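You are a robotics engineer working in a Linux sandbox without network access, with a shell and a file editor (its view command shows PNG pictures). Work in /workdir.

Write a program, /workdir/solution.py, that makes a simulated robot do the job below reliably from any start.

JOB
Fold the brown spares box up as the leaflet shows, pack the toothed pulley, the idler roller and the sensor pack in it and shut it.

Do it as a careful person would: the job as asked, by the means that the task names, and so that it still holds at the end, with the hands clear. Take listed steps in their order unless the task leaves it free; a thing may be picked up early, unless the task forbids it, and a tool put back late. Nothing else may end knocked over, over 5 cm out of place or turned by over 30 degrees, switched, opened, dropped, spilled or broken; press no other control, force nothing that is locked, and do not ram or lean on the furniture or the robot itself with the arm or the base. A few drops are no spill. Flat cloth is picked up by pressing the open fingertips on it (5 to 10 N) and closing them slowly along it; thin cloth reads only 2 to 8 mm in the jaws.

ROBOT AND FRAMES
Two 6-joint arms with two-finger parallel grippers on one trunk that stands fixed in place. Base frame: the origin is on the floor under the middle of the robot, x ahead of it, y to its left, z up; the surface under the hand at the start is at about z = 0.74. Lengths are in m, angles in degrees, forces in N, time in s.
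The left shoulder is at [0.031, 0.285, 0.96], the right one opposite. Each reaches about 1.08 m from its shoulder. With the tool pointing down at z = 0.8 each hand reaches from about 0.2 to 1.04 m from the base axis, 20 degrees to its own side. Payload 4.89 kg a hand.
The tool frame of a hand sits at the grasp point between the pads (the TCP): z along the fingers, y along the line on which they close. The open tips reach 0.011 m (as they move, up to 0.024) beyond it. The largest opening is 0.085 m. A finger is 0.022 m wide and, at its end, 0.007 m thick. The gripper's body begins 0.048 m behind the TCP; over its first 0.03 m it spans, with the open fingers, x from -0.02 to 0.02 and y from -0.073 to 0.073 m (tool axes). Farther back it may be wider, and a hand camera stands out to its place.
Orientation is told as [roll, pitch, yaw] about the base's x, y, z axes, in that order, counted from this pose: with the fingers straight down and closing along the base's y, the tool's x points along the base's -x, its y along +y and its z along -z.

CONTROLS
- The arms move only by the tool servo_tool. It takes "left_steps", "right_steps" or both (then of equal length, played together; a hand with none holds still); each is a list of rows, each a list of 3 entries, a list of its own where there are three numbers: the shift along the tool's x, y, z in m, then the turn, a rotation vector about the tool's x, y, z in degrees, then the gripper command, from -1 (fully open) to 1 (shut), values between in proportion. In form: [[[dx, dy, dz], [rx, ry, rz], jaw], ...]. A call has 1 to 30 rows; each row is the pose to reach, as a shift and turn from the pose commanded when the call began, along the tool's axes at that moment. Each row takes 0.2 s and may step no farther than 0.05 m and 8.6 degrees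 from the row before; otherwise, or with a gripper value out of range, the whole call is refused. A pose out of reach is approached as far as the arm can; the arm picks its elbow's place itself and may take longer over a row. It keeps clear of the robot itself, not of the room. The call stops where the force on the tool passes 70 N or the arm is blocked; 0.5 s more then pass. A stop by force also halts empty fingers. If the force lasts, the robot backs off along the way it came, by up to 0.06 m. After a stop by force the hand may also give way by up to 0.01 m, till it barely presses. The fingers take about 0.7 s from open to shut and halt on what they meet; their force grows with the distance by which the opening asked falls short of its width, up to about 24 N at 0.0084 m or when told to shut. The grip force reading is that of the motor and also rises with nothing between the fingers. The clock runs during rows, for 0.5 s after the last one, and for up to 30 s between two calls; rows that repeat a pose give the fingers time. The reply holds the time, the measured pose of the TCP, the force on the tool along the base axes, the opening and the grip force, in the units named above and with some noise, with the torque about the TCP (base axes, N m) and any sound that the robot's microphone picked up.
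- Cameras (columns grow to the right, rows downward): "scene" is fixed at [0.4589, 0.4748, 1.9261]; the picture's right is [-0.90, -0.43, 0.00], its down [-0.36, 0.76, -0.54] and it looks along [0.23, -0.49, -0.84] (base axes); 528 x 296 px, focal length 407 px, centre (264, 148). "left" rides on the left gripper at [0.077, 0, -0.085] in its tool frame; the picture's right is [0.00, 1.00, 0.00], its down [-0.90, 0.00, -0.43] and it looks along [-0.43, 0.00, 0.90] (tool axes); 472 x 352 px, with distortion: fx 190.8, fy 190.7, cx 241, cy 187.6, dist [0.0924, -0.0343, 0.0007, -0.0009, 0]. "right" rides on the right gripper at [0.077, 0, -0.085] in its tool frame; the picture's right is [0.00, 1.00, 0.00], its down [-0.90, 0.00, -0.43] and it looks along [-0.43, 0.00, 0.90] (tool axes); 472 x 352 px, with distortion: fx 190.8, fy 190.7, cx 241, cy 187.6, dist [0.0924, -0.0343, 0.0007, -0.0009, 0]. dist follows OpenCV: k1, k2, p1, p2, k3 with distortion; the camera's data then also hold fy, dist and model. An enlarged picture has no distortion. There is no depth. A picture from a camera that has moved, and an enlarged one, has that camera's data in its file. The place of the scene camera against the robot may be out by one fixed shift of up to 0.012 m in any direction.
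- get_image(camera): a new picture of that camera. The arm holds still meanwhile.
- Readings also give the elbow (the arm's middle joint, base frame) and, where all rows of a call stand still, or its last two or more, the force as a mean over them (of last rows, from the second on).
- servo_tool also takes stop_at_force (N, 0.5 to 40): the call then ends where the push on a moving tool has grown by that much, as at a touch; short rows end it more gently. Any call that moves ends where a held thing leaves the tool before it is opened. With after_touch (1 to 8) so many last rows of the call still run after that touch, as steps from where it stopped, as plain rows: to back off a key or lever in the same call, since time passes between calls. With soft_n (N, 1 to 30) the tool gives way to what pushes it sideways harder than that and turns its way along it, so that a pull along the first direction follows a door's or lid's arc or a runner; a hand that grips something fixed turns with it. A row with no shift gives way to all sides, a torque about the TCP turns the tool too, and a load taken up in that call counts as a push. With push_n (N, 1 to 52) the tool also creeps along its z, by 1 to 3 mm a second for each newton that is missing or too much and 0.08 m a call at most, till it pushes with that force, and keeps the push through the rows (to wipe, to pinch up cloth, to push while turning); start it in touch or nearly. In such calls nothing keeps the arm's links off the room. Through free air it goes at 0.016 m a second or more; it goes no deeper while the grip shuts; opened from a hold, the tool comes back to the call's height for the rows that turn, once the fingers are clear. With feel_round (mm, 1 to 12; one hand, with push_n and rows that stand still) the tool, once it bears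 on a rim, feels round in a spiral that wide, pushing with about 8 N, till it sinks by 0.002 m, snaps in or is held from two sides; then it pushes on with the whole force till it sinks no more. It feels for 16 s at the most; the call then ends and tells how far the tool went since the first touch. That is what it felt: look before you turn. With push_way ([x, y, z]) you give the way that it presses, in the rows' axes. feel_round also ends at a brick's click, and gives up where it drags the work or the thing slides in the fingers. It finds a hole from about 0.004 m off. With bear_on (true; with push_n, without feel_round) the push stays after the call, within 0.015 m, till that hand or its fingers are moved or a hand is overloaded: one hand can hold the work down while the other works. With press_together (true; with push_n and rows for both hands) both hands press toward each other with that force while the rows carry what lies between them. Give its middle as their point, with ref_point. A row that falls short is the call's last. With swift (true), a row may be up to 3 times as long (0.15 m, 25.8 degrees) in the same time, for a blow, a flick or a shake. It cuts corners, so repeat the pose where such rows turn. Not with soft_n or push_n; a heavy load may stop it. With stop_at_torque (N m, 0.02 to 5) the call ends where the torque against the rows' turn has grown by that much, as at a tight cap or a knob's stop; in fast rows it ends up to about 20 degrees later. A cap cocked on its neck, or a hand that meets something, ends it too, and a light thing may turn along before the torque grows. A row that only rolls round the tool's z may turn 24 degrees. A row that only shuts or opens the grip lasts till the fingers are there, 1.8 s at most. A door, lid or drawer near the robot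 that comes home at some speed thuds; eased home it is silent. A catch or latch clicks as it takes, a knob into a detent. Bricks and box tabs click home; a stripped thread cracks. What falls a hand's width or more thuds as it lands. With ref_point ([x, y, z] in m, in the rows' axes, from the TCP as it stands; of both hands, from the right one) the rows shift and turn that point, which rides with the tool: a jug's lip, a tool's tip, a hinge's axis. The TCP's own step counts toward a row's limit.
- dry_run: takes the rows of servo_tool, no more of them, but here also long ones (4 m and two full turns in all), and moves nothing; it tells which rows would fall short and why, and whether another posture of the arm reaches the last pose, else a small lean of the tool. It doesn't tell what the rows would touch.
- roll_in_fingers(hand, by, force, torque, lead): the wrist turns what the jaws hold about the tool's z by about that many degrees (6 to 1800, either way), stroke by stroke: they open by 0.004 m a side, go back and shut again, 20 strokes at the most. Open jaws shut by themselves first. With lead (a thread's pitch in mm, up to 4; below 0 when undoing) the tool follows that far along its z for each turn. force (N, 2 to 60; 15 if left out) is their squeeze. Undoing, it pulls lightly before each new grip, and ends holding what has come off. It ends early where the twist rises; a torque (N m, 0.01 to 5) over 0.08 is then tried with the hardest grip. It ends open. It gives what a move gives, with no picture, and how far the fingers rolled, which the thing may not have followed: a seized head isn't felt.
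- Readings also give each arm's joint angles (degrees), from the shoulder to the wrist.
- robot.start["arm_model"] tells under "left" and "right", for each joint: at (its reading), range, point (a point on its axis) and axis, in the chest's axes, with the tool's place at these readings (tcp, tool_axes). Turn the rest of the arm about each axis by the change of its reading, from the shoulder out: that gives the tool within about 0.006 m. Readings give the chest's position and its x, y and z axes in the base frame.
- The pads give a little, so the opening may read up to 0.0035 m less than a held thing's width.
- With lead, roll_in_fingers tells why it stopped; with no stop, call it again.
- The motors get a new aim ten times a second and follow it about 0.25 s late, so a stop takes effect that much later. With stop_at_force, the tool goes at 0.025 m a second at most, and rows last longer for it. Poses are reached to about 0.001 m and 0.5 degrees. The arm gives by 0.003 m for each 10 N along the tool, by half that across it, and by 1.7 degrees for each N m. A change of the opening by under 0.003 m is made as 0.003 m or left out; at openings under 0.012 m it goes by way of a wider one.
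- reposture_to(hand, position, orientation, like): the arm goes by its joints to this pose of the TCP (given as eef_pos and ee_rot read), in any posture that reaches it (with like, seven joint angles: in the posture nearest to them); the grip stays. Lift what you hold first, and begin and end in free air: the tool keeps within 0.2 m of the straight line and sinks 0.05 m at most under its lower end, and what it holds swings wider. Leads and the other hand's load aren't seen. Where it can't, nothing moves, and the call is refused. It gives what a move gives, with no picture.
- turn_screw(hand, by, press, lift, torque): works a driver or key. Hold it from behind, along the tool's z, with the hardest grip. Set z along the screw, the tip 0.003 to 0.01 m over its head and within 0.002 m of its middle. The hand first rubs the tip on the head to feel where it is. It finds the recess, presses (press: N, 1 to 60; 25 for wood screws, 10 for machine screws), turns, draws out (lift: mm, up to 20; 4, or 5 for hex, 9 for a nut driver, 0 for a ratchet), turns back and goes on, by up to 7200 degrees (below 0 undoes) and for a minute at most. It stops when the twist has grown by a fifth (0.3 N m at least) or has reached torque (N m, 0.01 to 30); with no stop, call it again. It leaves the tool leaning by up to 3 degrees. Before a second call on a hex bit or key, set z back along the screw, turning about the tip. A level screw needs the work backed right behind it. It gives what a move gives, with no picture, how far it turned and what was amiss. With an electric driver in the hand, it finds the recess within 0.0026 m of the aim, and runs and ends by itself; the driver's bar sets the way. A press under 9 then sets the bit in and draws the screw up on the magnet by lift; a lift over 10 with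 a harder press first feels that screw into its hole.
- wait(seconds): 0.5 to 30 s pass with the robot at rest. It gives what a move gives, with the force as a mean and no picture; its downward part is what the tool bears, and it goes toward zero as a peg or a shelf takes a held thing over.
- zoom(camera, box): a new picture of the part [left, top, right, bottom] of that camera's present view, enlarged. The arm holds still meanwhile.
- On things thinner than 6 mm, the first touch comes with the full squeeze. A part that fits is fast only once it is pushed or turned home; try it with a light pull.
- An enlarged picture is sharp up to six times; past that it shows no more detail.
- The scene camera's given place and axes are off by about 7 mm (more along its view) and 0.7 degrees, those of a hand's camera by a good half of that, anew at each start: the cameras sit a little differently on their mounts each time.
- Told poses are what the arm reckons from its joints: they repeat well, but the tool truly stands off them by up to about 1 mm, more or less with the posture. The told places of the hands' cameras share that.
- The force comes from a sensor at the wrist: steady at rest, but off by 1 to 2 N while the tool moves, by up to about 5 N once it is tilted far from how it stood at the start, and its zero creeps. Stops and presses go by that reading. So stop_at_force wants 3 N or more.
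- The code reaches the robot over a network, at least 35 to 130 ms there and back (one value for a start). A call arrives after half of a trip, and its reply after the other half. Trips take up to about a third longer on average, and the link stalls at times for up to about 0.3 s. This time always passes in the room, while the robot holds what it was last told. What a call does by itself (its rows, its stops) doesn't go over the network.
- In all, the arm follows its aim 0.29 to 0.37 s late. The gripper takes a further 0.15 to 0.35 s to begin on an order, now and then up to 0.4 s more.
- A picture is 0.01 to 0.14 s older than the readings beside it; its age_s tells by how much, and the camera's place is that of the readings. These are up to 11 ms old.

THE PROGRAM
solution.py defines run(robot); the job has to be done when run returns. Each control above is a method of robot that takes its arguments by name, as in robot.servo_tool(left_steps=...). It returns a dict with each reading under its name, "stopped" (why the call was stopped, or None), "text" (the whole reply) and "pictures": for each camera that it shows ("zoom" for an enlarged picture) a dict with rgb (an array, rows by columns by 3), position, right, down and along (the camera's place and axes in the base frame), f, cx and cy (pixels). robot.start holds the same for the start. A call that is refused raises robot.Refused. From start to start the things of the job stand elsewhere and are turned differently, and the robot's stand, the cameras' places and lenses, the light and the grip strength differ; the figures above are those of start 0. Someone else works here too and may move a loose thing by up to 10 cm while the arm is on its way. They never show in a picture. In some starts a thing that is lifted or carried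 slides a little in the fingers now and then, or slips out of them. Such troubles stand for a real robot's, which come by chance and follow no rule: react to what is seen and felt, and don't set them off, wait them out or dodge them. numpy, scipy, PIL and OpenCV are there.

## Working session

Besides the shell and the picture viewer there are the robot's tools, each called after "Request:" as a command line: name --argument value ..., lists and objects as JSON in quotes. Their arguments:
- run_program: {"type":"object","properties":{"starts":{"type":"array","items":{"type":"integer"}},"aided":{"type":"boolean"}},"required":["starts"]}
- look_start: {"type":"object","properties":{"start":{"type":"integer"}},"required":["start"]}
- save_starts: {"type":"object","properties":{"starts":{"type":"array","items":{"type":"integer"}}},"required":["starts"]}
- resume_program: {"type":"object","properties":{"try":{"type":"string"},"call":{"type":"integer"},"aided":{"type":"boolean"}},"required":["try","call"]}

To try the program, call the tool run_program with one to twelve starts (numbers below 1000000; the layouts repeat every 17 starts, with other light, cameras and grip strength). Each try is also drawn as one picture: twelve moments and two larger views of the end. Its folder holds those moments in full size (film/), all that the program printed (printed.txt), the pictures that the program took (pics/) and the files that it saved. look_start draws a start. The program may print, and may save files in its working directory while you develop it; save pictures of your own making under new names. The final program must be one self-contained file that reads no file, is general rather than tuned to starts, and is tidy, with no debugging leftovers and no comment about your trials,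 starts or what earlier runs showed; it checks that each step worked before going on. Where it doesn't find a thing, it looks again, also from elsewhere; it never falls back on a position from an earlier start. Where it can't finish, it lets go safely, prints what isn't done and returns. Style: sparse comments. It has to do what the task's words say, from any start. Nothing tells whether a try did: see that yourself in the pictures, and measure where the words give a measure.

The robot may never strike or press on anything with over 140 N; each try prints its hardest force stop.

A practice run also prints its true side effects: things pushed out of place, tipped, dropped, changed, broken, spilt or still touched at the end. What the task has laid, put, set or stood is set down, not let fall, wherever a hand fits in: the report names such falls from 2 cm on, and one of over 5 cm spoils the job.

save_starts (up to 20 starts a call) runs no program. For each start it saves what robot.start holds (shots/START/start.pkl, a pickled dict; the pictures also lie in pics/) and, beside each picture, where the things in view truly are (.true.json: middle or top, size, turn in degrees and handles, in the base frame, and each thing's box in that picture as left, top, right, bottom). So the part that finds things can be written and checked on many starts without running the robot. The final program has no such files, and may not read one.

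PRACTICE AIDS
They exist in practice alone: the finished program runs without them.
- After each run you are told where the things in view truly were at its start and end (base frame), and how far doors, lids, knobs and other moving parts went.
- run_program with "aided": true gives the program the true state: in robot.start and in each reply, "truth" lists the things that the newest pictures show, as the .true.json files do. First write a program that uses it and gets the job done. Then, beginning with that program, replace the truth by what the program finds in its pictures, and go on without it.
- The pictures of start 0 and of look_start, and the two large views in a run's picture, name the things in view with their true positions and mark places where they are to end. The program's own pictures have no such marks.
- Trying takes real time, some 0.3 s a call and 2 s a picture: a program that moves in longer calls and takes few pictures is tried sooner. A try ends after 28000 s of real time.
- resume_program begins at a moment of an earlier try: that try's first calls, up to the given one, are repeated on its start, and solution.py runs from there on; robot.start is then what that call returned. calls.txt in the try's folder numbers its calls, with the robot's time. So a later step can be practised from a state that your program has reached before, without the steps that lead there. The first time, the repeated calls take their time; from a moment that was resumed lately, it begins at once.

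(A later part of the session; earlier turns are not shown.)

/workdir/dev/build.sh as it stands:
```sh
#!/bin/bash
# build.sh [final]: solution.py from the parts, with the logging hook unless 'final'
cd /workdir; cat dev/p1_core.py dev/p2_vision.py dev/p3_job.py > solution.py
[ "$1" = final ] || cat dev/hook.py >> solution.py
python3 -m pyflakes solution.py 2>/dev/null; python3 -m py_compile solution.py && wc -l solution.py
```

```bash
cd /workdir && sed -n '381,$p' dev/p3_job.py; cat dev/hook.py; cat dev/pr.sh
```

```text
            room = [min([np.linalg.norm(spot - other.origin) for name, other in self.items.items() if name != item] + [95])
                    - 200 * self.in_the_way(spot, 50 if item == SENSOR else 35) - np.linalg.norm(spot - start.origin) / 50
                    for spot in spots]
            self.parking = Frame(*spots[np.argmax(room)] + 30 * UP, 0 if item == SENSOR else start.yaw)
            return [Frame(*start.origin + 30 * UP, start.yaw), self.parking]

        return self.carry(item, stops, self.box[LEFT].origin[2])

    def bring_to_station(self):
        for _ in range(4):
            self.stand_by(RIGHT)
            loose = [item for item in ITEMS if item not in self.items or not self.in_box(self.items[item])]
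            for _ in range(6):
                self.find_items(loose)
                awkward = [item for item in loose if self.needs_parking(item)]
                if not awkward:
                    break
                for item in awkward:
                    self.park(item)
            else:
                raise Failed('could not clear the way for the blank')
            before = self.box[LEFT]
            self.look(OVER_FRONT)
            if np.linalg.norm(self.box[LEFT].origin - before.origin) > 15:
                continue
            for _ in range(3):
                if self.on_station(8, 2.5):
                    return
                self.drag()
                self.look(OVER_FRONT)
        raise Failed('could not slide the blank within reach')

    def pack(self, item):
        self.look(OVER_ITEMS)
        if self.needs_parking(item) and np.linalg.norm(self.table.lean_to_reach(
                LEFT, self.table.local(self.items[item].origin) + 60 * UP)) > 3:
            self.park(item)
        box, (x, y) = self.box[LEFT], ITEM_SLOT[item]

        def stops(start):
            def at(x, y, z, yaw=box.yaw):
                return Frame(*box.world((x, y, z)), yaw)

            from_x, from_y, _ = box.local(start.origin)
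            if self.in_box(start):
                return [at(from_x, from_y, 68, start.yaw), at(x, y, 68)]
            return [at(from_x, from_y, 30, start.yaw), at(from_x, max(from_y, 150), 30, start.yaw), at(x, 150, 30),
                    at(x, 140, 68), at(x, y, 68)]

        self.carry(item, stops, box.origin[2] + CARD)
        return self.packed(item, self.look(OVER_ITEMS))

    def packed(self, item, view):
        box = self.box[LEFT]
        found = self.spot_item(view, item, Frame(*box.origin + CARD * UP), 90)
        if found and self.in_box(found):
            self.items[item] = Frame(*found.origin[:2], box.origin[2], found.yaw)
            extent = [(x, y, 0) for x in (-33, 33) for y in (-20, 20)] if item == SENSOR else [(0, 0, 0)]
            return all(self.in_box(Frame(*found.world(point)), 8 if item == SENSOR else 29) for point in extent)
        self.find_items([item])
        return False


class Job(Picker):
    """The steps of the leaflet. Card springs back, so most folds are overbent and held a while."""

    def pad_on_edge(self, hand, hinge, way, length, yaw, force):
        """Push the pad of one open finger against the edge of a flat panel."""
        arms, box = self.arms, self.box[hand]
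        finger = (0, OPEN / 2 * np.sign((turn(yaw * UP) @ TOOL_DOWN)[:, 1] @ way))

        def pad(radius, z):
            return box.pose(hinge + way * radius + UP * z, yaw, way[:2] * 2.5, OPEN, finger)

        arms.go(hand, pad(length + 6, 100), pad(length + 6, 8))
        arms.settle(hand)
        arms.go(hand, pad(length + 5, -1), step=2)
        arms.go(hand, pad(length - 2, -1), step=2)
        arms.press(hand, box.axes @ -way, force, rows=4)
        return pad

    def prise(self, hand, way, length, start, end, force, rows=4):
        """Carry the edge up its arc by the friction of the pad."""
        box, along = self.box[hand], np.cross(UP, way)
        out, up = polar(length, end) - polar(length, start)
        by = way * out + UP * up + along * (self.arms.force(hand) @ box.axes @ along) * 0.15
        out, up = polar(1, (start + end) / 2)
        self.arms.press(hand, box.axes @ (-way * out - UP * up), force, box.axes @ by, rows)

    def break_crease(self, hinge, way, length, yaw):
        """Raise a flat panel until it stays off the table; tells whether the pad kept its edge."""
        arms, box = self.arms, self.box[RIGHT]
        self.pad_on_edge(RIGHT, hinge, way, length, yaw, 18)
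        for start, end, force in ((0, 6, 18), (6, 18, 18), (18, 34, 18), (34, 50, 12.6)):
            self.prise(RIGHT, way, length, start, end, force)
            pad = box.local(arms.tip(RIGHT)) + way * OPEN / 2 - hinge
            kept = np.hypot(pad @ way, pad[2]) > length - 7
            if not kept:
                break
        arms.shift(RIGHT, box.axes @ (way * 12 - UP * 3 * kept), step=3)
        arms.shift(RIGHT, box.axes @ way * 12, step=6)
        arms.sync(RIGHT)
        return kept

    def sweep(self, hand, hinge, way, length, start, end, lean=(0, 0)):
        """Lead a panel's edge along its arc with the side of the shut fingertips."""
        half, poses = 11 if way[0] else 7, []
        for angle in np.linspace(start, end, int(abs(end - start) / 7) + 2):
            out, up = polar(length if angle < 90 else length - 11, angle)
            out, up = out + CARD / 2 * sin(angle), up + CARD / 2 - (11 if angle < 90 else CARD / 2 * cos(angle))
            poses.append(self.box[hand].pose(hinge + way * (out + half) + UP * up, 0, lean))
        self.arms.go(hand, *poses, step=8)

    def raise_panel(self, name, hold, look, hinge, length, overbend, dwell, rest):
        """Fold a panel that lies flat; `rest` is the angle at which it should then stay."""
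        arms, hinge, way = self.arms, vec(*hinge, 0), vec(*PANELS[name][2], 0)
        self.hold(hold, look)
        if self.folds.get(name, 0) < 15:
            if not self.break_crease(hinge, way, length, 90 if way[0] else 0):
                return False
            self.folds[name] = 23
            self.look(look)
        box = self.box[RIGHT]
        arms.go(RIGHT, *[box.pose(hinge + way * (length + 20) + UP * z) for z in (100, 8)])
        arms.settle(RIGHT)
        self.sweep(RIGHT, hinge, way, length, 18, overbend)
        arms.wait(dwell)
        self.sweep(RIGHT, hinge, way, length, overbend, rest - 22)
        self.folds[name] = rest
        if name in SIDE.values():
            self.folds.update({ear: -20 for ear, panel in PANELS.items() if panel[0] == name})
        view = self.look(look, keep_frame=True)
        angle = fold_by_outline(view, box, self.folds, name, range(0, 116, 3))
        self.folds[name] = angle if np.isfinite(angle) else rest
        return angle >= rest - 12

    def raise_side(self, side):
        hold = Hold(LEFT, (-35 * side, 55), (-10 * side, 25), 45, (-5 * side, 0))
        return self.raise_panel(SIDE[side], hold, OVER_BACK, (91.5 * side, -15), 53, 156, 6, 86)

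    def raise_wing(self, side):
        hold = Hold(LEFT, (-35 * side, -190), (-5, 20), 45, (-5 * side, 0))
        return self.raise_panel(WING[side], hold, OVER_LID, (87 * side, -258), 44, 165, 6, 96)

    def raise_flap(self):
        hold = Hold(LEFT, (0, -175), (0, 20), 45, (0, -5))
        return self.raise_panel('flap', hold, Look(RIGHT, (0, -300, 170), 0), (0, -302.7), 44.3, 108, 2, 61)

    def fold_ear(self, side, end):
        """Turn in the ear at the front (`end` 1) or back (-1) of a side."""
        if end > 0:
            name, look, hold, wall = FRONT_EAR[side], OVER_FRONT, Hold(RIGHT, (0, -40), (0, -25), 30), 80
        else:
            name, look, hold, wall = BACK_EAR[side], OVER_BACK, Hold(LEFT, (0, 40), (0, 25), 20), 85
        self.hold(hold, look)
        arms, hand, box = self.arms, look.hand, self.box[look.hand]
        up, inward, ahead = vec(side * cos(wall), 0, sin(wall)), vec(-side * sin(wall), 0, cos(wall)), vec(0, end, 0)

        def behind(angle, height=26):
            along, back = ahead * cos(angle) + inward * sin(angle), ahead * sin(angle) - inward * cos(angle)
            stand_off = 4.4 + 9 * abs(back @ inward) + 7 * abs(back @ ahead)
            tip = vec(side * 91.5, end * 84, CARD / 2) + up * height + along * 33 + back * stand_off
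            return box.pose(tip, 0, (side * (90 - wall), 0))

        arms.go(hand, behind(-30, 100), behind(-30))
        arms.go(hand, *map(behind, np.linspace(-30, 160, 16)), step=10)
        arms.wait(5)
        arms.go(hand, *map(behind, np.linspace(160, 70, 8)), behind(70, 100), step=20)
        self.folds.update({name: 88, SIDE[side]: min(self.folds[SIDE[side]], 80)})
        view = self.look(look, keep_frame=True)
        self.folds[SIDE[side]] = fold_by_outline(view, box, self.folds, SIDE[side], range(50, 110))
        return ear_by_fluting(view, box, self.folds, name) >= 76

    def square_sides(self):
        """Folding the ears has drawn the sides outward; push them upright again."""
        self.hold(Hold(RIGHT, (0, -40), (0, -25), 30), OVER_FRONT)
        arms, box = self.arms, self.box[LEFT]
        for side in (FAR, NEAR):
            arms.go(LEFT, *[box.pose((145 * side, 60, z), 0, (0, 10)) for z in (110, 35)])
            self.sweep(LEFT, vec(91.5 * side, 60, 0), vec(side, 0, 0), 53, 60, 93, (0, 10))
            arms.go(LEFT, *[box.pose((130 * side, 60, z), 0, (0, 10)) for z in (42, 110)])
            self.folds[SIDE[side]] = 88
        view = self.look(OVER_FRONT)
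        return all(fold_by_outline(view, self.box[LEFT], self.folds, name, range(50, 110)) >= 83 for name in SIDE.values())

    def front_wall_angle(self):
        view = self.look(Look(LEFT, (0, 90, 190), 0), keep_frame=True)
        return fold_by_outline(view, self.box[LEFT], self.folds, 'front wall', range(0, 100, 2))

    def raise_front_wall(self):
        self.hold(Hold(RIGHT, (0, -40), (0, -25), 30), OVER_FRONT)
        arms, box, way = self.arms, self.box[LEFT], vec(0, 1, 0)
        if not self.folds.get('inner wall'):
            pad = self.pad_on_edge(LEFT, way * 86.5, way, 112.5, 0, 10)
            self.prise(LEFT, way, 112.5, 0, 3, 10)
            self.prise(LEFT, way, 112.5, 3, 15, 10, rows=8)
            arms.go(LEFT, *[pad(*vec(57, 0) + polar(51, angle)) for angle in (42, 52, 62, 72)], step=4)
            arms.shift(LEFT, box.axes @ way * 35, step=8)
            arms.shift(LEFT, 40 * UP)

        def edge(y, z, lean):
            return box.pose((0, y, z), 0, (0, lean), at=(0, -7))

        arms.go(LEFT, edge(200, 90, 25), edge(200, 8, 25))
        arms.settle(LEFT)
        arms.go(LEFT, edge(152, 8, 25), step=6)
        arms.go(LEFT, *[edge(*vec(86.5, 1.4) + polar(63, angle), np.interp(angle, (30, 90), (25, 10)))
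                        for angle in np.linspace(7, 92, 20)], step=5)
        arms.wait(3)
        arms.go(LEFT, edge(110, 70, 10), edge(150, 70, 10), edge(165, 80, 0), step=10)
        self.folds.update({'front wall': 47, 'wall top': 8, 'inner wall': 31})
        if self.front_wall_angle() >= 30:
            return True
        self.folds.update({'front wall': 0, 'wall top': 0, 'inner wall': 0})
        return False

    def crease_wall_top(self):
        """Bend the narrow top of the front wall over first, or the tabs would miss their slots."""
        arms, box = self.arms, self.box[LEFT]

        def edge(y, z, lean=0):
            return box.pose((0, y, z), 0, (0, lean), at=(0, -7))

        def on_inner_wall(wall):
            return vec(86.5, 1.4) + polar(53, wall) + polar(6.8, wall + 10) + polar(12, wall + 45) + polar(1.4, wall - 45)

        arms.go(LEFT, edge(175, 120), edge(160, 80), edge(*on_inner_wall(47) + (8, 0)), step=20)
        arms.settle(LEFT)
        arms.go(LEFT, *[edge(*on_inner_wall(wall)) for wall in np.linspace(47, 88, 6)], step=5)
        arms.go(LEFT, edge(75, 66, -5), edge(72, 60, -10), edge(71, 55, -15), edge(71, 50, -15), edge(73, 39, -15), step=2)
        arms.press(LEFT, -UP, 32, rows=10)
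        arms.wait(4)
        creased = box.local(arms.tip(LEFT))[2] < 53
        arms.shift(LEFT, 20 * UP, step=5)
        arms.sync(LEFT)
        arms.go(LEFT, edge(110, 85), edge(150, 85), step=20)
        self.folds.update({'front wall': 52, 'wall top': 56, 'inner wall': 32})
        return creased

    def roll_inner_wall(self):
        """Pinch the inner wall against the front wall, then press the top until the tabs click."""
        arms, box = self.arms, self.box[LEFT]

        def outer_pad(y, z, gap, lean=0):
            return box.pose((0, y, z), 0, (0, lean), gap, (0, gap / 2))

        arms.heard = ''
        if not self.crease_wall_top():
            return False
        arms.go(LEFT, outer_pad(150, 90, 75, 25), outer_pad(135, 34, 75, 25), step=20)
        arms.settle(LEFT)
        arms.go(LEFT, *[outer_pad(*vec(88.5, 1.4) + polar(45, angle), 75, 25) for angle in np.linspace(52, 89, 5)], step=6)
        arms.go(LEFT, outer_pad(89, 46, 36, 25), step=2)
        for z, gap, lean in ((46, 36, 25), (41, 36, 3), (12, 36, 0), (11, 28, 0), (11, 22, 0), (12, 16, 0), (12, 12, 0)):
            arms.go(LEFT, outer_pad(89, z, gap, lean), step=3)
        arms.go(LEFT, box.pose((0, 83.5, 12)))
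        arms.go(LEFT, box.pose((0, 83, 10), gap=30))
        arms.go(LEFT, box.pose((0, 83, 75), gap=30), step=15)
        self.folds.update({'front wall': 89, 'wall top': 80, 'inner wall': 100})
        if not self.front_wall_angle() >= 82:
            self.folds.update({'front wall': 52, 'wall top': 56, 'inner wall': 32})
            return False
        for x in (0, -50, 50):
            arms.go(LEFT, *[box.pose((x, 81, z), 0, (0, -5)) for z in (90, 62)])
            for force in (10, 20, 30):
                arms.press(LEFT, -UP, force, rows=8)
            arms.shift(LEFT, 30 * UP, step=5)
            arms.sync(LEFT)
            if arms.heard.count('click') >= 2:
                break
        self.folds.update({'front wall': 90, 'wall top': 93, 'inner wall': 86})
        self.folds.update({name: 90 for name in (*SIDE.values(), *FRONT_EAR.values())})
        if 'click' in arms.heard and self.front_wall_angle() >= 84:
            return True
        self.folds['front wall'] = 60
        return False

    def raise_back_wall(self):
        """Swing the lid up by its flap, so that the back wall's crease gives and not the lid's."""
        self.hold(Hold(LEFT, (0, 20), (0, 15), 20, yaw=-90), Look(RIGHT, (0, -280, 220), 0))
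        arms, box = self.arms, self.box[RIGHT]

        def on_flap(swing, gap=0, depth=20):
            lean = min(np.clip(self.folds['flap'], 50, 75) - 90 + swing, 25)
            back, up = polar(216.2 - 1.5 * min(1, swing / 10), swing)
            return box.pose((0, -86.5 - back + depth * sin(lean), 1.4 + up + depth * cos(lean)), 0, (0, lean), gap)

        start = self.folds.get('back wall', 0)
        arms.go(RIGHT, on_flap(start, 30, 110), on_flap(start, 30), step=15)
        arms.go(RIGHT, on_flap(start))
        arms.go(RIGHT, *map(on_flap, np.linspace(start, 82, 24)[1:]), step=15)
        arms.wait(3)
        arms.go(RIGHT, *map(on_flap, np.linspace(82, 52, 8)[1:]), step=15)
        arms.go(RIGHT, on_flap(52, 30))
        arms.go(RIGHT, on_flap(52, 30, 90), step=20)
        self.folds.update({'back wall': 26, 'lid': 1})
        view = self.look(Look(RIGHT, (0, -170, 270), 0), keep_frame=True)
        self.folds['back wall'] = fold_by_outline(view, box, self.folds, 'back wall', range(0, 70))
        return self.folds['back wall'] >= 14

    def shut_lid(self):
        """The right hand brings the lid over and hooks the back wall; the left tucks the flap in."""
        arms = self.arms
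        self.look(OVER_FRONT)

        def tucker(y, z):
            return self.box[LEFT].pose((0, y, z), -90, (0, 30), 60, (-11, 0))

        def on_lid(wall, slope, lean, along, gap):
            stand_off = 1.4 + 7 * max(0, sin(slope + lean))
            y, z = vec(-86.5, 1.4) + polar(53.1, 180 - wall) + polar(along, slope) + polar(stand_off, slope + 90)
            return self.box[RIGHT].pose((0, y, z), 0, (0, lean), gap, (0, gap / 2))

        def hooked(slope):
            y, z = vec(1.4, 5.5) + polar(81, slope) + polar(1.4, slope + 90)
            return on_lid(90, slope, -min(40, np.degrees(np.arctan2(z, y))), 81, OPEN)

        def on_flap(slope, fold, along):
            return tucker(*vec(-86.5, 54.5) + polar(163.1, slope) + polar(along, slope - fold) + polar(1.4, slope - fold + 90))

        arms.go(LEFT, tucker(130, 110), tucker(120, 60), tucker(100, 42))
        arms.settle(LEFT)
        arms.go(LEFT, tucker(89.5, 42), step=3)
        self.look(OVER_TRAY)
        box = self.box[RIGHT]
        arms.go(RIGHT, *[box.pose((0, y, z), 0, (0, -50)) for y, z in ((-355, 210), (-355, 40), (-285, 40))], step=30)
        arms.settle(RIGHT)
        arms.go(RIGHT, *[on_lid(wall, 180 - wall, -50, 143, 0) for wall in (15, 25, 35, 45)], step=15)
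        arms.go(RIGHT, *[on_lid(45 + 45 * t, 135 - 45 * t, -50 + 10 * t, 143 - 62 * t, OPEN * t)
                         for t in np.linspace(0.2, 1, 5)], step=15)
        for slopes in ((80, 70, 60), (52, 44), (36, 30, 25)):
            arms.go(RIGHT, *map(hooked, slopes), step=8)
            if arms.force(RIGHT)[2] > 8:
                raise Blocked('a wing met the side')
        arms.go(LEFT, tucker(115, 50), tucker(125, 100), step=20)
        arms.go(LEFT, *[on_flap(25, fold, 25) for fold in (30, 50, 60, 75, 90, 106)], step=5)
        slopes = np.linspace(25, 12.5, 8)[1:]
        arms.move({RIGHT: list(map(hooked, slopes)), LEFT: [on_flap(slope, 106, 15 + 0.4 * slope) for slope in slopes]})
        arms.shift(LEFT, box.axes @ (0, 30, 10), step=5)
        arms.shift(LEFT, box.axes @ (0, 60, 60))
        for slope in (8, 4, 0):
            arms.go(RIGHT, hooked(slope), step=2)
            if arms.force(RIGHT)[2] > 9:
                break
        arms.wait(4)
        arms.shift(RIGHT, box.axes @ (0, -5, 30), step=5)
        self.folds.update({'back wall': 88, 'lid': 91, 'flap': 89})
        view = self.look(Look(RIGHT, (-40, -40, 130), 0))
        return fold_by_outline(view, self.box[RIGHT], self.folds, 'lid', range(40, 96)) >= 87

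    def steps(self):
        yield 'find the blank', self.find_blank
        for side in (NEAR, FAR):
            yield f'fold up the {SIDE[side]}', self.raise_side, side
        for end, ears in ((-1, BACK_EAR), (1, FRONT_EAR)):
            for side in (FAR, NEAR):
                yield f'fold in the {ears[side]}', self.fold_ear, side, end
        yield 'set the sides upright', self.square_sides
        yield 'fold up the front wall', self.raise_front_wall
        yield 'lock the inner wall', self.roll_inner_wall
        for side in (NEAR, FAR):
            yield f'fold up the {WING[side]}', self.raise_wing, side
        yield 'fold up the flap', self.raise_flap
        yield 'fold up the back wall', self.raise_back_wall
        yield 'find the parts', self.find_parts
        for item in ITEMS:
            yield f'pack the {item}', self.pack, item
        yield 'shut the lid', self.shut_lid

    def find_blank(self):
        self.survey()
        self.calibrate(LEFT)
        self.set_box(LEFT, self.box[LEFT])
        self.bring_to_station()
        self.gauge()
        return True

    def find_parts(self):
        self.stand_by(RIGHT)
        self.release()
        self.find_items(ITEMS)
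        return True


FELT_CARD = 1.8


def run(robot):
    job = Job(robot)
    steps = list(job.steps())
    try:
        while steps:
            job.attempt(*steps[0])
            steps.pop(0)
        for hand in HANDS:
            job.stand_by(hand)
    except (Failed, Blocked, robot.Refused) as trouble:
        job.back_off()
        print(f'Stopped: {trouble}. Not done:', '; '.join(step[0] for step in steps))


# ---- development hook ----
import sys, pickle
np.set_printoptions(precision=1, suppress=True, linewidth=250)
_LOG = open('log.txt', 'w'); _T = {}; _FRESH = set(); _N = [0]; _JOB = []; _DUMP = []
_NAME = {'right side':'near side','left side':'far side','right front ear':'near front ear','left front ear':'far front ear','right back ear':'near back ear','left back ear':'far back ear','right lid wing':'near wing','left lid wing':'far wing','lid flap':'flap'}
_ABBR = {'near side':'NS','far side':'FS','near front ear':'NF','far front ear':'FF','near back ear':'NB','far back ear':'FB','front wall':'FW','wall top':'WT','inner wall':'IW','back wall':'BW','lid':'LID','near wing':'NW','far wing':'FWg','flap':'FL'}
_LAST = {}
def _log(*a): print(*a, file=_LOG, flush=True)
def _true_box():
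    t = _T.get('brown spares box')
    return t and Frame(t['centre'][0] * 1000, t['centre'][1] * 1000, 740, wrap(t['yaw'] + 180))
def _true_folds(): return {_NAME.get(n[17:], n[17:]): u['now'] for n, u in _T.items() if 'now' in u}
def _where():
    f = sys._getframe(2); out = []
    while f:
        if isinstance(f.f_locals.get('self'), Bench) and f.f_code.co_name not in ('attempt', '<listcomp>'): out.append(f'{f.f_code.co_name}:{f.f_lineno}')
        f = f.f_back
    return '<'.join(out[:2])
_call = Arms.call
def _logged(self, control, **kw):
    r = _call(self, control, **kw); _N[0] += 1
    for t in r.get('truth') or []: _T[t['name']] = t
    if control == 'get_image' or not _JOB: return r
    j = _JOB[0]; s = f"#{_N[0]} {r['time_s']:.0f}s {_where()} "
    for h in HANDS:
        if h + '_steps' in kw or (control == 'wait' and np.linalg.norm(self.force(h)) > 3):
            b = j.box.get(h, j.table); s += f"{h[0].upper()}{b.local(self.tip(h))} F{self.force(h) @ b.axes} g{self.gap(h):.0f} "
    if control == 'wait' and 'F[' not in s and not r.get('heard'): return r
    for n, a in _true_folds().items():
        if abs(a - _LAST.get(n, 0)) >= 1.5: _LAST[n] = a; s += f'{_ABBR[n]}={a:.0f} '
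    if _true_box() and j.box:
        e = j.box[LEFT].local(_true_box().origin)[:2]
        if np.linalg.norm(e - _LAST.get('e', 0)) > 0.9: s += f'box{e} '; _LAST['e'] = e
    extra = [l for l in r['text'].split('\n') if l and not l.startswith(('time_s', 'left_', 'right_', 'chest', 'truth'))]
    _log(s, ('STOP ' + r['stopped'][:60]) if r['stopped'] else '', ' | '.join(l[:150] for l in extra if l[:20] != (r['stopped'] or '')[:20]))
    return r
Arms.call = _logged
def _wrap(name, show):
    f = globals()[name]
    def g(*a, **k):
        r = f(*a, **k); _log(f'  {name}', show(r, *a, **k))
        pack = lambda x: ('view', x.picture, x.mount) if isinstance(x, View) else ('frame', *x.origin, x.yaw) if isinstance(x, Frame) else [pack(y) for y in x] if isinstance(x, list) else dict(x) if isinstance(x, dict) else None if callable(x) else x
        _DUMP.append((_N[0], name, [pack(x) for x in a], k, dict(_T)))
        return r
    globals()[name] = g
def _err(F):
    G = _true_box()
    return np.r_[G.local(F.origin)[:2], wrap(F.yaw - G.yaw)] if G else ''
_wrap('fit_box', lambda r, v, fr, folds, loose=None, **k: 'NONE' if not r else f"{r[0].origin} {r[0].yaw:.1f} err{_err(r[0])} " + ' '.join(f'{_ABBR[n]}={r[1][n]:.0f}/{_true_folds().get(n, np.nan):.0f}' for n in loose or {}) + (f' mount{r[2]}' if k.get('calibrate') else ''))
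_wrap('search_box', lambda r, *a: 'NONE' if not r else f'{r.origin} {r.yaw:.0f} err{_err(r)}')
_wrap('fold_by_outline', lambda r, v, fr, folds, n, a: f'{n} {r} true {_true_folds().get(n)}')
_wrap('ear_by_fluting', lambda r, v, fr, folds, n: f'{n} {r} true {_true_folds().get(n)}')
_wrap('find_item', lambda r, v, n, ar, span, al: f'{n} span {span} ' + ('NONE' if not r else f"{r.origin[:2]} {r.yaw:.0f}") + (f" true {_T[n]['centre']} {_T[n]['yaw']} tilt {_T[n]['tilt']}" if n in _T else ''))
_attempt = Bench.attempt
def _attempt_logged(self, what, action, *a, **k):
    if not _JOB: _JOB.append(self)
    def act(*a):
        _log(f'== {what}')
        try: r = action(*a)
        except Exception as e: _log(f'== {what} -> EXC {e!r}'); raise
        _log(f'== {what} -> {bool(r)} #{_N[0]} ' + ' '.join(f'{_ABBR[n]}={x:.0f}' for n, x in _true_folds().items() if abs(x) > 2))
        if r: pickle.dump({'what': what, 'aim': {h: tuple(p) for h, p in self.arms.aim.items()}, **{k: v for k, v in vars(self).items() if k in ('mount', 'bias', 'folds', 'edge', 'left_end')}, 'holding': self.holding and tuple(self.holding), **{k: {n: (*f.origin, f.yaw) for n, f in getattr(self, k).items()} for k in ('box', 'items')}}, open(f'state_{_N[0]}.pkl', 'wb'))
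        return r
    return _attempt(self, what, act, *a, **k)
Bench.attempt = _attempt_logged
_run = run
def run(robot):
    for t in robot.start.get('truth') or []: _T[t['name']] = t
    try: _run(robot)
    finally: pickle.dump(_DUMP, open('dump.pkl', 'wb'))
#!/bin/bash
d=$(ls -d /workdir/runs/* | tail -1); echo $d; cat $(find $d -name log.txt)
```

```bash
cd /workdir && cat dev/mock.py; cat dev/lib.py; dev/build.sh; ls runs | tail -20
```

```text
"""kinematic stand-in to catch python slips and refused rows: python3 dev/mock.py [start]"""
import sys,pickle,json,runpy,numpy as np,io,contextlib
from scipy.spatial.transform import Rotation as Rot
D=np.diag([-1.,1,-1])
class Refused(Exception): pass
class M:
    Refused=Refused
    def __init__(s,i):
        s.start=pickle.load(open(f'/workdir/shots/{i}/start.pkl','rb'))
        T={}
        for c in('scene','left','right'):
            for t in json.load(open(f'/workdir/shots/{i}/pics/000_{c}.true.json'))['things']: T[t['name']]=t
        s.start['truth']=list(T.values()); s.s={k:v for k,v in s.start.items()}; s.calls=0
    def servo_tool(s,left_steps=None,right_steps=None,**kw):
        s.calls+=1
        json.dumps([left_steps,right_steps,kw])
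        for h,rows in(('left',left_steps),('right',right_steps)):
            if not rows: continue
            assert len(rows)<=30
            q=np.zeros(3);Q=Rot.identity()
            for d,r,j in rows:
                R=Rot.from_rotvec(r,degrees=True)
                if np.linalg.norm(d-q)>0.05 or np.degrees((Q.inv()*R).magnitude())>8.6 or abs(j)>1: raise Refused(f'row {d} {r} {j}')
                q=np.array(d);Q=R
            R=Rot.from_euler('xyz',s.s[h+'_ee_rot'],degrees=True).as_matrix()@D
            s.s[h+'_eef_pos']=list(s.s[h+'_eef_pos']+R@q); s.s[h+'_ee_rot']=list(Rot.from_matrix(R@Q.as_matrix()@D).as_euler('xyz',degrees=True))
            s.s[h+'_opening']=(1-j)*0.0425
        s.s['time_s']+=0.2*len(rows or left_steps)+0.5
        return {**s.s,'stopped':'touch' if 'stop_at_force' in kw else None}
    def wait(s,seconds): return dict(s.s)
    def dry_run(s,**k): return {'text':'','stopped':None}
    def get_image(s,camera): return {'pictures':s.start['pictures'],'truth':s.start['truth'],'text':'','stopped':None}
    def zoom(s,camera,box): return {'pictures':{'zoom':s.start['pictures'][camera]},'truth':s.start['truth'],'text':'','stopped':None}
m=M(int(sys.argv[1]) if len(sys.argv)>1 else 3)
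with contextlib.redirect_stdout(io.StringIO()): runpy.run_path('/workdir/solution.py')['run'](m)
print('mock ok',m.calls,'calls',round(m.s['time_s']),'s')
import pickle,json,glob,time
exec(open('/workdir/dev/p1_core.py').read()+open('/workdir/dev/p2_vision.py').read())
np.set_printoptions(precision=2,suppress=True,linewidth=200)
EDGE=[540,620,430,460,440,400,555,400,600,550,480,500,500,600,550,450,450]
NAME={'right side':'near side','left side':'far side','right front ear':'near front ear','left front ear':'far front ear','right back ear':'near back ear','left back ear':'far back ear','right lid wing':'near wing','left lid wing':'far wing','lid flap':'flap'}
MID={'near side':(-118,0),'far side':(118,0),'front wall':(0,113),'wall top':(0,142.9),'back wall':(0,-113),'lid':(0,-221.1),'flap':(0,-325)}
def true_frame(T):
    """refine the rounded truth with the middles of flat panels"""
    t=T['brown spares box']; F=Frame(t['centre'][0]*1000,t['centre'][1]*1000,740,wrap(t['yaw']+180))
    A=[(0,0)];B=[F.origin[:2]]
    for n,u in T.items():
        n=n.replace('brown spares box ',''); n=NAME.get(n,n)
        if n in MID and abs(u['now'])<0.6 and abs(u['centre'][2]-0.741)<0.0011 and np.linalg.norm(F.world((*MID[n],0))[:2]-np.array(u['centre'][:2])*1000)<4: A.append(MID[n]);B.append(np.array(u['centre'][:2])*1000)
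    A=np.array(A,float);B=np.array(B)
    r=least_squares(lambda v:np.r_[(Frame(v[0],v[1],0,v[2]).world(lifted(A))[:,:2]-B).ravel(),(v[2]-F.yaw)],[*F.origin[:2],F.yaw]).x
    return Frame(r[0],r[1],740,r[2])
def true_folds(T):
    return {NAME.get(n[17:],n[17:]):u['now'] for n,u in T.items() if 'now' in u}
def err(F,G): return None if F is None else np.r_[G.local(F.origin)[:2],wrap(F.yaw-G.yaw)]
from PIL import Image
def draw(view,F,folds,reach=5,sc=2):
    """ortho picture in the box frame with traced points (green inlier / red)"""
    xs=np.arange(-230,230,1/sc); ys=np.arange(260,-420,-1/sc)
    P=grid(xs,ys).transpose(1,0,2)
    rgb,seen=view.sample(F.world(P)); im=np.ascontiguousarray((rgb*seen[...,None]).astype(np.uint8))
    eye=F.local(view.eye); e,p,n=outline(eye,folds,reach+2)
    px=lambda q:(int((260-q[1])*sc),int((q[0]+230)*sc))
    for q in p: cv2.circle(im,px(q),1,(0,0,255),-1)
    ends,rays,_=trace_outline(view,F,folds,reach); d=rays@view.axes.T@F.axes
    for q in eye-d*eye[2]/d[:,2:]: cv2.circle(im,px(q),1,(255,0,0),-1)
    return im
1407 solution.py
031_start3
032_start3
033_start3
034_start3
035_start3
036_start3
037_start3
038_start3
039_start3
040_start3
041_start0
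041_start1
041_start2
041_start3
041_start4
041_start5
041_start6
041_start7
041_start8
042_start0
```

Request:
run_program --starts '[3]' --aided true

```text
start 3: the program ran to its end; ended at 689 s after 403 calls; force stops 0; side effects: none; picture: runs/043_start3/film.png
truly, at the start (base frame, m): brown spares box middle [0.65, -0.151, 0.741], turned -169.0 degrees; toothed pulley middle [0.625, 0.118, 0.75], turned -167.0 degrees; brown spares box inside top [0.65, -0.153, 0.743], turned -169.0 degrees; idler roller middle [0.855, 0.053, 0.75], turned 4.0 degrees; sensor pack middle [0.659, 0.209, 0.75], turned -80.0 degrees; brown spares box back wall middle [0.671, -0.262, 0.741], turned to -0.0 degrees (shut 90.0, open 0.0); brown spares box right back ear middle [0.555, -0.284, 0.741], turned to 0.0 degrees (shut 90.0, open 0.0); brown spares box left back ear middle [0.787, -0.24, 0.741], turned to 0.0 degrees (shut 90.0, open 0.0); brown spares box right side middle [0.534, -0.173, 0.741], turned to 0.0 degrees (shut 90.0, open 0.0); brown spares box left side middle [0.766, -0.129, 0.741], turned to 0.0 degrees (shut 90.0, open 0.0); brown spares box lid middle [0.691, -0.368, 0.741], turned to 0.0 degrees (shut 90.0, open 0.0); brown spares box right lid wing middle [0.586, -0.392, 0.741], turned to 0.0 degrees (shut 90.0, open 0.0); brown spares box front wall middle [0.629, -0.04, 0.741], turned to -0.0 degrees (shut 90.0, open 0.0); brown spares box left lid wing middle [0.797, -0.352, 0.741], turned to 0.0 degrees (shut 90.0, open 0.0); leaflet middle [0.955, -0.231, 0.873], turned -95.0 degrees; brown spares box wall top middle [0.623, -0.01, 0.741], turned to -0.0 degrees (shut 90.0, open 0.0)
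truly, at the end (base frame, m): brown spares box middle [0.562, -0.152, 0.742], turned -180.0 degrees; toothed pulley middle [0.579, 0.145, 0.75], turned -166.0 degrees; brown spares box inside top [0.562, -0.153, 0.743], turned -180.0 degrees; idler roller middle [0.855, 0.053, 0.75], turned 4.0 degrees; sensor pack middle [0.659, 0.209, 0.75], turned -80.0 degrees; brown spares box right back ear middle [0.494, -0.235, 0.774], turned to 89.5 degrees (shut 90.0, open 0.0); brown spares box left back ear middle [0.639, -0.253, 0.773], turned to 50.7 degrees (shut 90.0, open 0.0); brown spares box back wall middle [0.563, -0.265, 0.741], turned to -0.0 degrees (shut 90.0, open 0.0); brown spares box right side middle [0.465, -0.152, 0.768], turned to 77.5 degrees (shut 90.0, open 0.0); brown spares box left side middle [0.661, -0.151, 0.767], turned to 75.3 degrees (shut 90.0, open 0.0); brown spares box right front ear middle [0.493, -0.069, 0.774], turned to 91.8 degrees (shut 90.0, open 0.0); brown spares box left front ear middle [0.632, -0.069, 0.775], turned to 92.6 degrees (shut 90.0, open 0.0); brown spares box wall top middle [0.562, -0.008, 0.742], turned to 0.0 degrees (shut 90.0, open 0.0); brown spares box inner wall middle [0.562, 0.021, 0.742], turned to -0.0 degrees (shut 90.0, open 0.0); brown spares box front wall middle [0.562, -0.038, 0.742], turned to 0.1 degrees (shut 90.0, open 0.0); brown spares box lid middle [0.563, -0.373, 0.741], turned to 0.0 degrees (shut 90.0, open 0.0)
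truly, parts that move: brown spares box back wall turns from 90 (shut) to 0 (open) degrees: -0 at the start, -0 to 0.2 on the way, -0 at the end; brown spares box right back ear turns from 90 (shut) to 0 (open) degrees: 0 at the start, -38.7 to 153.4 on the way, 89.5 at the end; brown spares box left back ear turns from 90 (shut) to 0 (open) degrees: 0 at the start, -28.8 to 89.8 on the way, 50.7 at the end; brown spares box right side turns from 90 (shut) to 0 (open) degrees: 0 at the start, -0.1 to 149.4 on the way, 77.5 at the end; brown spares box left side turns from 90 (shut) to 0 (open) degrees: 0 at the start, 0 to 147.1 on the way, 75.3 at the end; brown spares box lid turns from 90 (shut) to 0 (open) degrees: 0 at the start, -0.2 to 0 on the way, 0 at the end; brown spares box right lid wing turns from 90 (shut) to 0 (open) degrees: 0 at the start, 0 to 0.1 on the way, 0.1 at the end; brown spares box front wall turns from 90 (shut) to 0 (open) degrees: -0 at the start, -0 to 0.5 on the way, 0.1 at the end
Stopped: could not fold in the near front ear. Not done: fold in the near front ear; set the sides upright; fold up the front wall; lock the inner wall; fold up the near wing; fold up the far wing; fold up the flap; fold up the back wall; find the parts; pack the toothed pulley; pack the idler roller; pack the sensor pack; shut the lid
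```

```bash
cd /workdir && dev/pr.sh | grep -E '==|^  ' | cut -c1-220
```

```text
== find the blank
  search_box [ 652. -144.  740.] 12 err[3.3 6.5 1. ]
  search_box [ 646. -150.  740.] 12 err[-3.7  1.7  1. ]
  fit_box [ 651.4 -151.3  740. ] 10.8 err[ 1.3 -0.6 -0.2]  mount[-4.6  3.3  3.9 -0.   0.   0.2 -0.2]
  fit_box [ 651.4 -151.2  740. ] 10.8 err[ 1.3 -0.5 -0.2] 
  fit_box [ 651.3 -151.4  740. ] 10.8 err[ 1.2 -0.7 -0.2] 
  find_item sensor pack span 300 [660. 210.] -81 true [0.659, 0.209, 0.75] -80.0 tilt 0
  find_item idler roller span 300 [856.  54.] 0 true [0.855, 0.053, 0.75] 4.0 tilt 0
  find_item toothed pulley span 300 [628. 118.] 0 true [0.625, 0.118, 0.75] -167.0 tilt 0
  fit_box [ 651.2 -151.5  740. ] 10.8 err[ 1.1 -0.7 -0.2] 
  fit_box [ 586.9 -153.3  740. ] 5.0 err[ 0.9 -0.4  0. ] 
  fit_box [ 570.3 -152.   740. ] 2.7 err[ 1.3 -0.  -0.3] 
  fit_box [ 566.5 -151.   740. ] 1.4 err[ 1.5 -0.1  0.4] 
  find_item sensor pack span 300 [660. 210.] -80 true [0.659, 0.209, 0.75] -80.0 tilt 0
  find_item idler roller span 300 [856.  54.] 0 true [0.855, 0.053, 0.75] 4.0 tilt 0
  find_item toothed pulley span 300 [628. 118.] 0 true [0.625, 0.118, 0.75] -167.0 tilt 0
  fit_box [ 566.5 -151.2  740. ] 1.4 err[ 1.5 -0.2  0.4] 
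  fit_box [ 566.3 -151.2  740. ] 1.5 err[ 1.3 -0.2  0.5] 
  fit_box [ 560.4 -142.5  740. ] 1.5 err[-4.4  8.5  0.5] 
  search_box [ 566.4 -154.5  741.7] 2 err[ 1.4 -3.6  0.5]
  fit_box [ 566.7 -151.3  741.7] 1.4 err[ 1.7 -0.3  0.4]  mount[-4.5  3.7  2.3 -0.1  0.   0.3 -0.1]
  fit_box [ 566.6 -151.2  741.7] 1.3 err[ 1.6 -0.2  0.3] 
  fit_box [ 566.6 -151.4  741.7] 1.4 err[ 1.6 -0.5  0.4] 
  search_box [ 572.4 -154.5  740.9] 2 err[ 7.4 -3.7  0.5]
  fit_box [ 564.2 -152.2  740.9] 1.4 err[-0.8 -1.2  0.4]  mount[-3.5 -4.6  0.9  0.1 -0.2 -0.  -0.1]
  fit_box [ 564.2 -152.1  740.9] 1.4 err[-0.8 -1.1  0.4] 
  fit_box [ 564.2 -152.3  740.9] 1.4 err[-0.8 -1.3  0.4] 
== find the blank -> True #139 
== fold up the near side
  fit_box [ 564.4 -152.   740.9] 1.4 err[-0.7 -1.   0.4] 
  fit_box [ 564.8 -152.2  740.9] 1.4 err[-0.2 -1.2  0.4] 
  fit_box [ 566.3 -152.8  740.9] 2.1 err[-0.7 -1.8  0.1] NS=24/23
  fold_by_outline near side 87 true 87.5
== fold up the near side -> True #177 NB=-19 NS=88 NF=-19
== fold up the far side
  fit_box [ 561.9 -152.5  740.9] 2.4 err[-1.1 -1.4  0.4] NS=88/87 NF=-19/-19 NB=-19/-19
  fit_box [ 562.  -152.8  740.9] 2.4 err[-1.  -1.7  0.4] NS=88/87 NF=-19/-19 NB=-19/-19
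  fit_box [ 561.  -153.   740.9] 1.8 err[-1.1 -2.  -0.2] NS=88/87 NF=-19/-19 NB=-19/-19 FS=26/26
  fold_by_outline far side 90 true 86.3
== fold up the far side -> True #217 NB=-19 FB=-13 NS=87 FS=86 NF=-19 FF=-13
== fold in the far back ear
  fit_box [ 560.5 -152.5  740.9] 1.8 err[-0.5 -1.4 -0.2] NS=88/87 NF=-18/-19 NB=-19/-18 FS=88/86 FF=-14/-13 FB=-13/-13
  fit_box [ 560.4 -152.1  740.9] 1.8 err[-0.7 -1.1 -0.2] NS=88/87 NF=-19/-19 NB=-19/-18 FS=87/86 FF=-15/-13 FB=-13/-13
  fold_by_outline far side 108 true 86.5
  ear_by_fluting far back ear 118 true 51.1
== fold in the far back ear -> True #241 NB=-18 FB=51 NS=87 FS=86 NF=-18 FF=-13
== fold in the near back ear
  fit_box NONE
  search_box [ 548.4 -116.1  740.9] -1 err[ 5.3 -1.2 -2.2]
  fit_box [ 542.4 -115.7  740.9] 0.7 err[-0.6 -0.7 -0.3] NS=88/87 NF=-19/-18 NB=-19/-18 FS=88/86 FF=-18/-13 FB=89/51
  fit_box [ 542.6 -115.8  740.9] 0.7 err[-0.4 -0.8 -0.3] NS=88/87 NF=-19/-18 NB=-18/-18 FS=88/86 FF=-15/-13 FB=89/51
  fold_by_outline near side 85 true 74.0
  ear_by_fluting near back ear nan true 89.9
== fold in the near back ear -> False #257 NB=90 FB=51 NS=74 FS=86 NF=-18 FF=-13
== fold in the near back ear
  fit_box [ 549.9 -107.   740.9] 0.3 err[-1.1 -1.   0.3] NS=75/74 NF=-20/-18 NB=88/90 FS=88/86 FF=-15/-13 FB=88/51
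  fold_by_outline near side 76 true 74.9
  ear_by_fluting near back ear 90 true 89.9
== fold in the near back ear -> True #269 NB=90 FB=51 NS=75 FS=86 NF=-18 FF=-13
== fold in the far front ear
  fit_box [ 550.8 -107.1  741.7] 0.3 err[ 0.8 -0.1  0.3] NS=76/75 NF=-19/-18 NB=90/90 FS=88/86 FF=-13/-13 FB=88/51
  find_item sensor pack span 300 [660. 210.] -79 true [0.659, 0.209, 0.75] -80.0 tilt 0
  find_item idler roller span 300 [856.  54.] 0 true [0.855, 0.053, 0.75] 4.0 tilt 0
  find_item toothed pulley span 300 [628. 118.] 0 true [0.625, 0.118, 0.75] -167.0 tilt 0
  find_item toothed pulley span 130 [626. 118.] 0 true [0.625, 0.118, 0.75] -167.0 tilt 0
  find_item toothed pulley span 30 [626. 117.] 0 true [0.625, 0.118, 0.75] -167.0 tilt 0
  find_item sensor pack span 300 [660. 210.] -80 true [0.659, 0.209, 0.75] -80.0 tilt 0
  find_item idler roller span 300 [856.  54.] 0 true [0.855, 0.053, 0.75] 4.0 tilt 0
  find_item toothed pulley span 300 [582. 146.] 0 true [0.579, 0.145, 0.75] -166.0 tilt 0
  fit_box [ 551.2 -106.   741.7] 0.3 err[1.2 0.  0.3] NS=76/75 NF=-19/-18 NB=90/90 FS=88/86 FF=-13/-13 FB=88/51
  fit_box [ 564.7 -137.7  741.7] 0.2 err[1.7 0.3 0.2] NS=76/75 NF=-19/-18 NB=89/90 FS=88/86 FF=-13/-13 FB=88/51
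  fit_box [ 565.5 -146.8  741.7] 0.0 err[1.5 0.2 0. ] NS=76/75 NF=-18/-18 NB=90/90 FS=88/86 FF=-14/-13 FB=88/51
  fit_box [ 565.5 -147.   741.7] 0.0 err[1.5 0.  0. ] NS=76/75 NF=-19/-18 NB=89/90 FS=88/86 FF=-13/-13 FB=88/51
  fit_box [ 565.6 -147.1  741.7] 0.1 err[ 1.6 -0.1  0.1] NS=76/75 NF=-18/-18 NB=90/90 FS=88/86 FF=-13/-13 FB=88/51
  fold_by_outline far side 79 true 75.2
  ear_by_fluting far front ear 96 true 92.7
== fold in the far front ear -> True #361 NB=90 FB=51 NS=75 FS=75 NF=-18 FF=93
== fold in the near front ear
  fit_box [ 565.2 -147.1  741.7] 0.1 err[ 1.2 -0.1  0.1] NS=76/75 NF=-18/-18 NB=90/90 FS=77/75 FF=89/93 FB=87/51
  fold_by_outline near side 76 true 77.4
  ear_by_fluting near front ear 52 true 90.9
== fold in the near front ear -> False #373 NB=90 FB=51 NS=77 FS=75 NF=91 FF=93
== fold in the near front ear
  fit_box [ 565.2 -147.1  741.7] 0.1 err[ 1.2 -0.1  0.1] NS=78/77 NF=89/91 NB=89/90 FS=78/75 FF=89/93 FB=53/51
  fold_by_outline near side 78 true 77.4
  ear_by_fluting near front ear 50 true 91.9
== fold in the near front ear -> False #385 NB=90 FB=51 NS=77 FS=75 NF=92 FF=93
== fold in the near front ear
  fit_box [ 565.6 -147.2  741.7] 0.1 err[ 1.6 -0.2  0.1] NS=78/77 NF=89/92 NB=89/90 FS=77/75 FF=89/93 FB=59/51
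  fold_by_outline near side 76 true 77.5
  ear_by_fluting near front ear 52 true 91.9
== fold in the near front ear -> False #397 NB=90 FB=51 NS=78 FS=75 NF=92 FF=93
```

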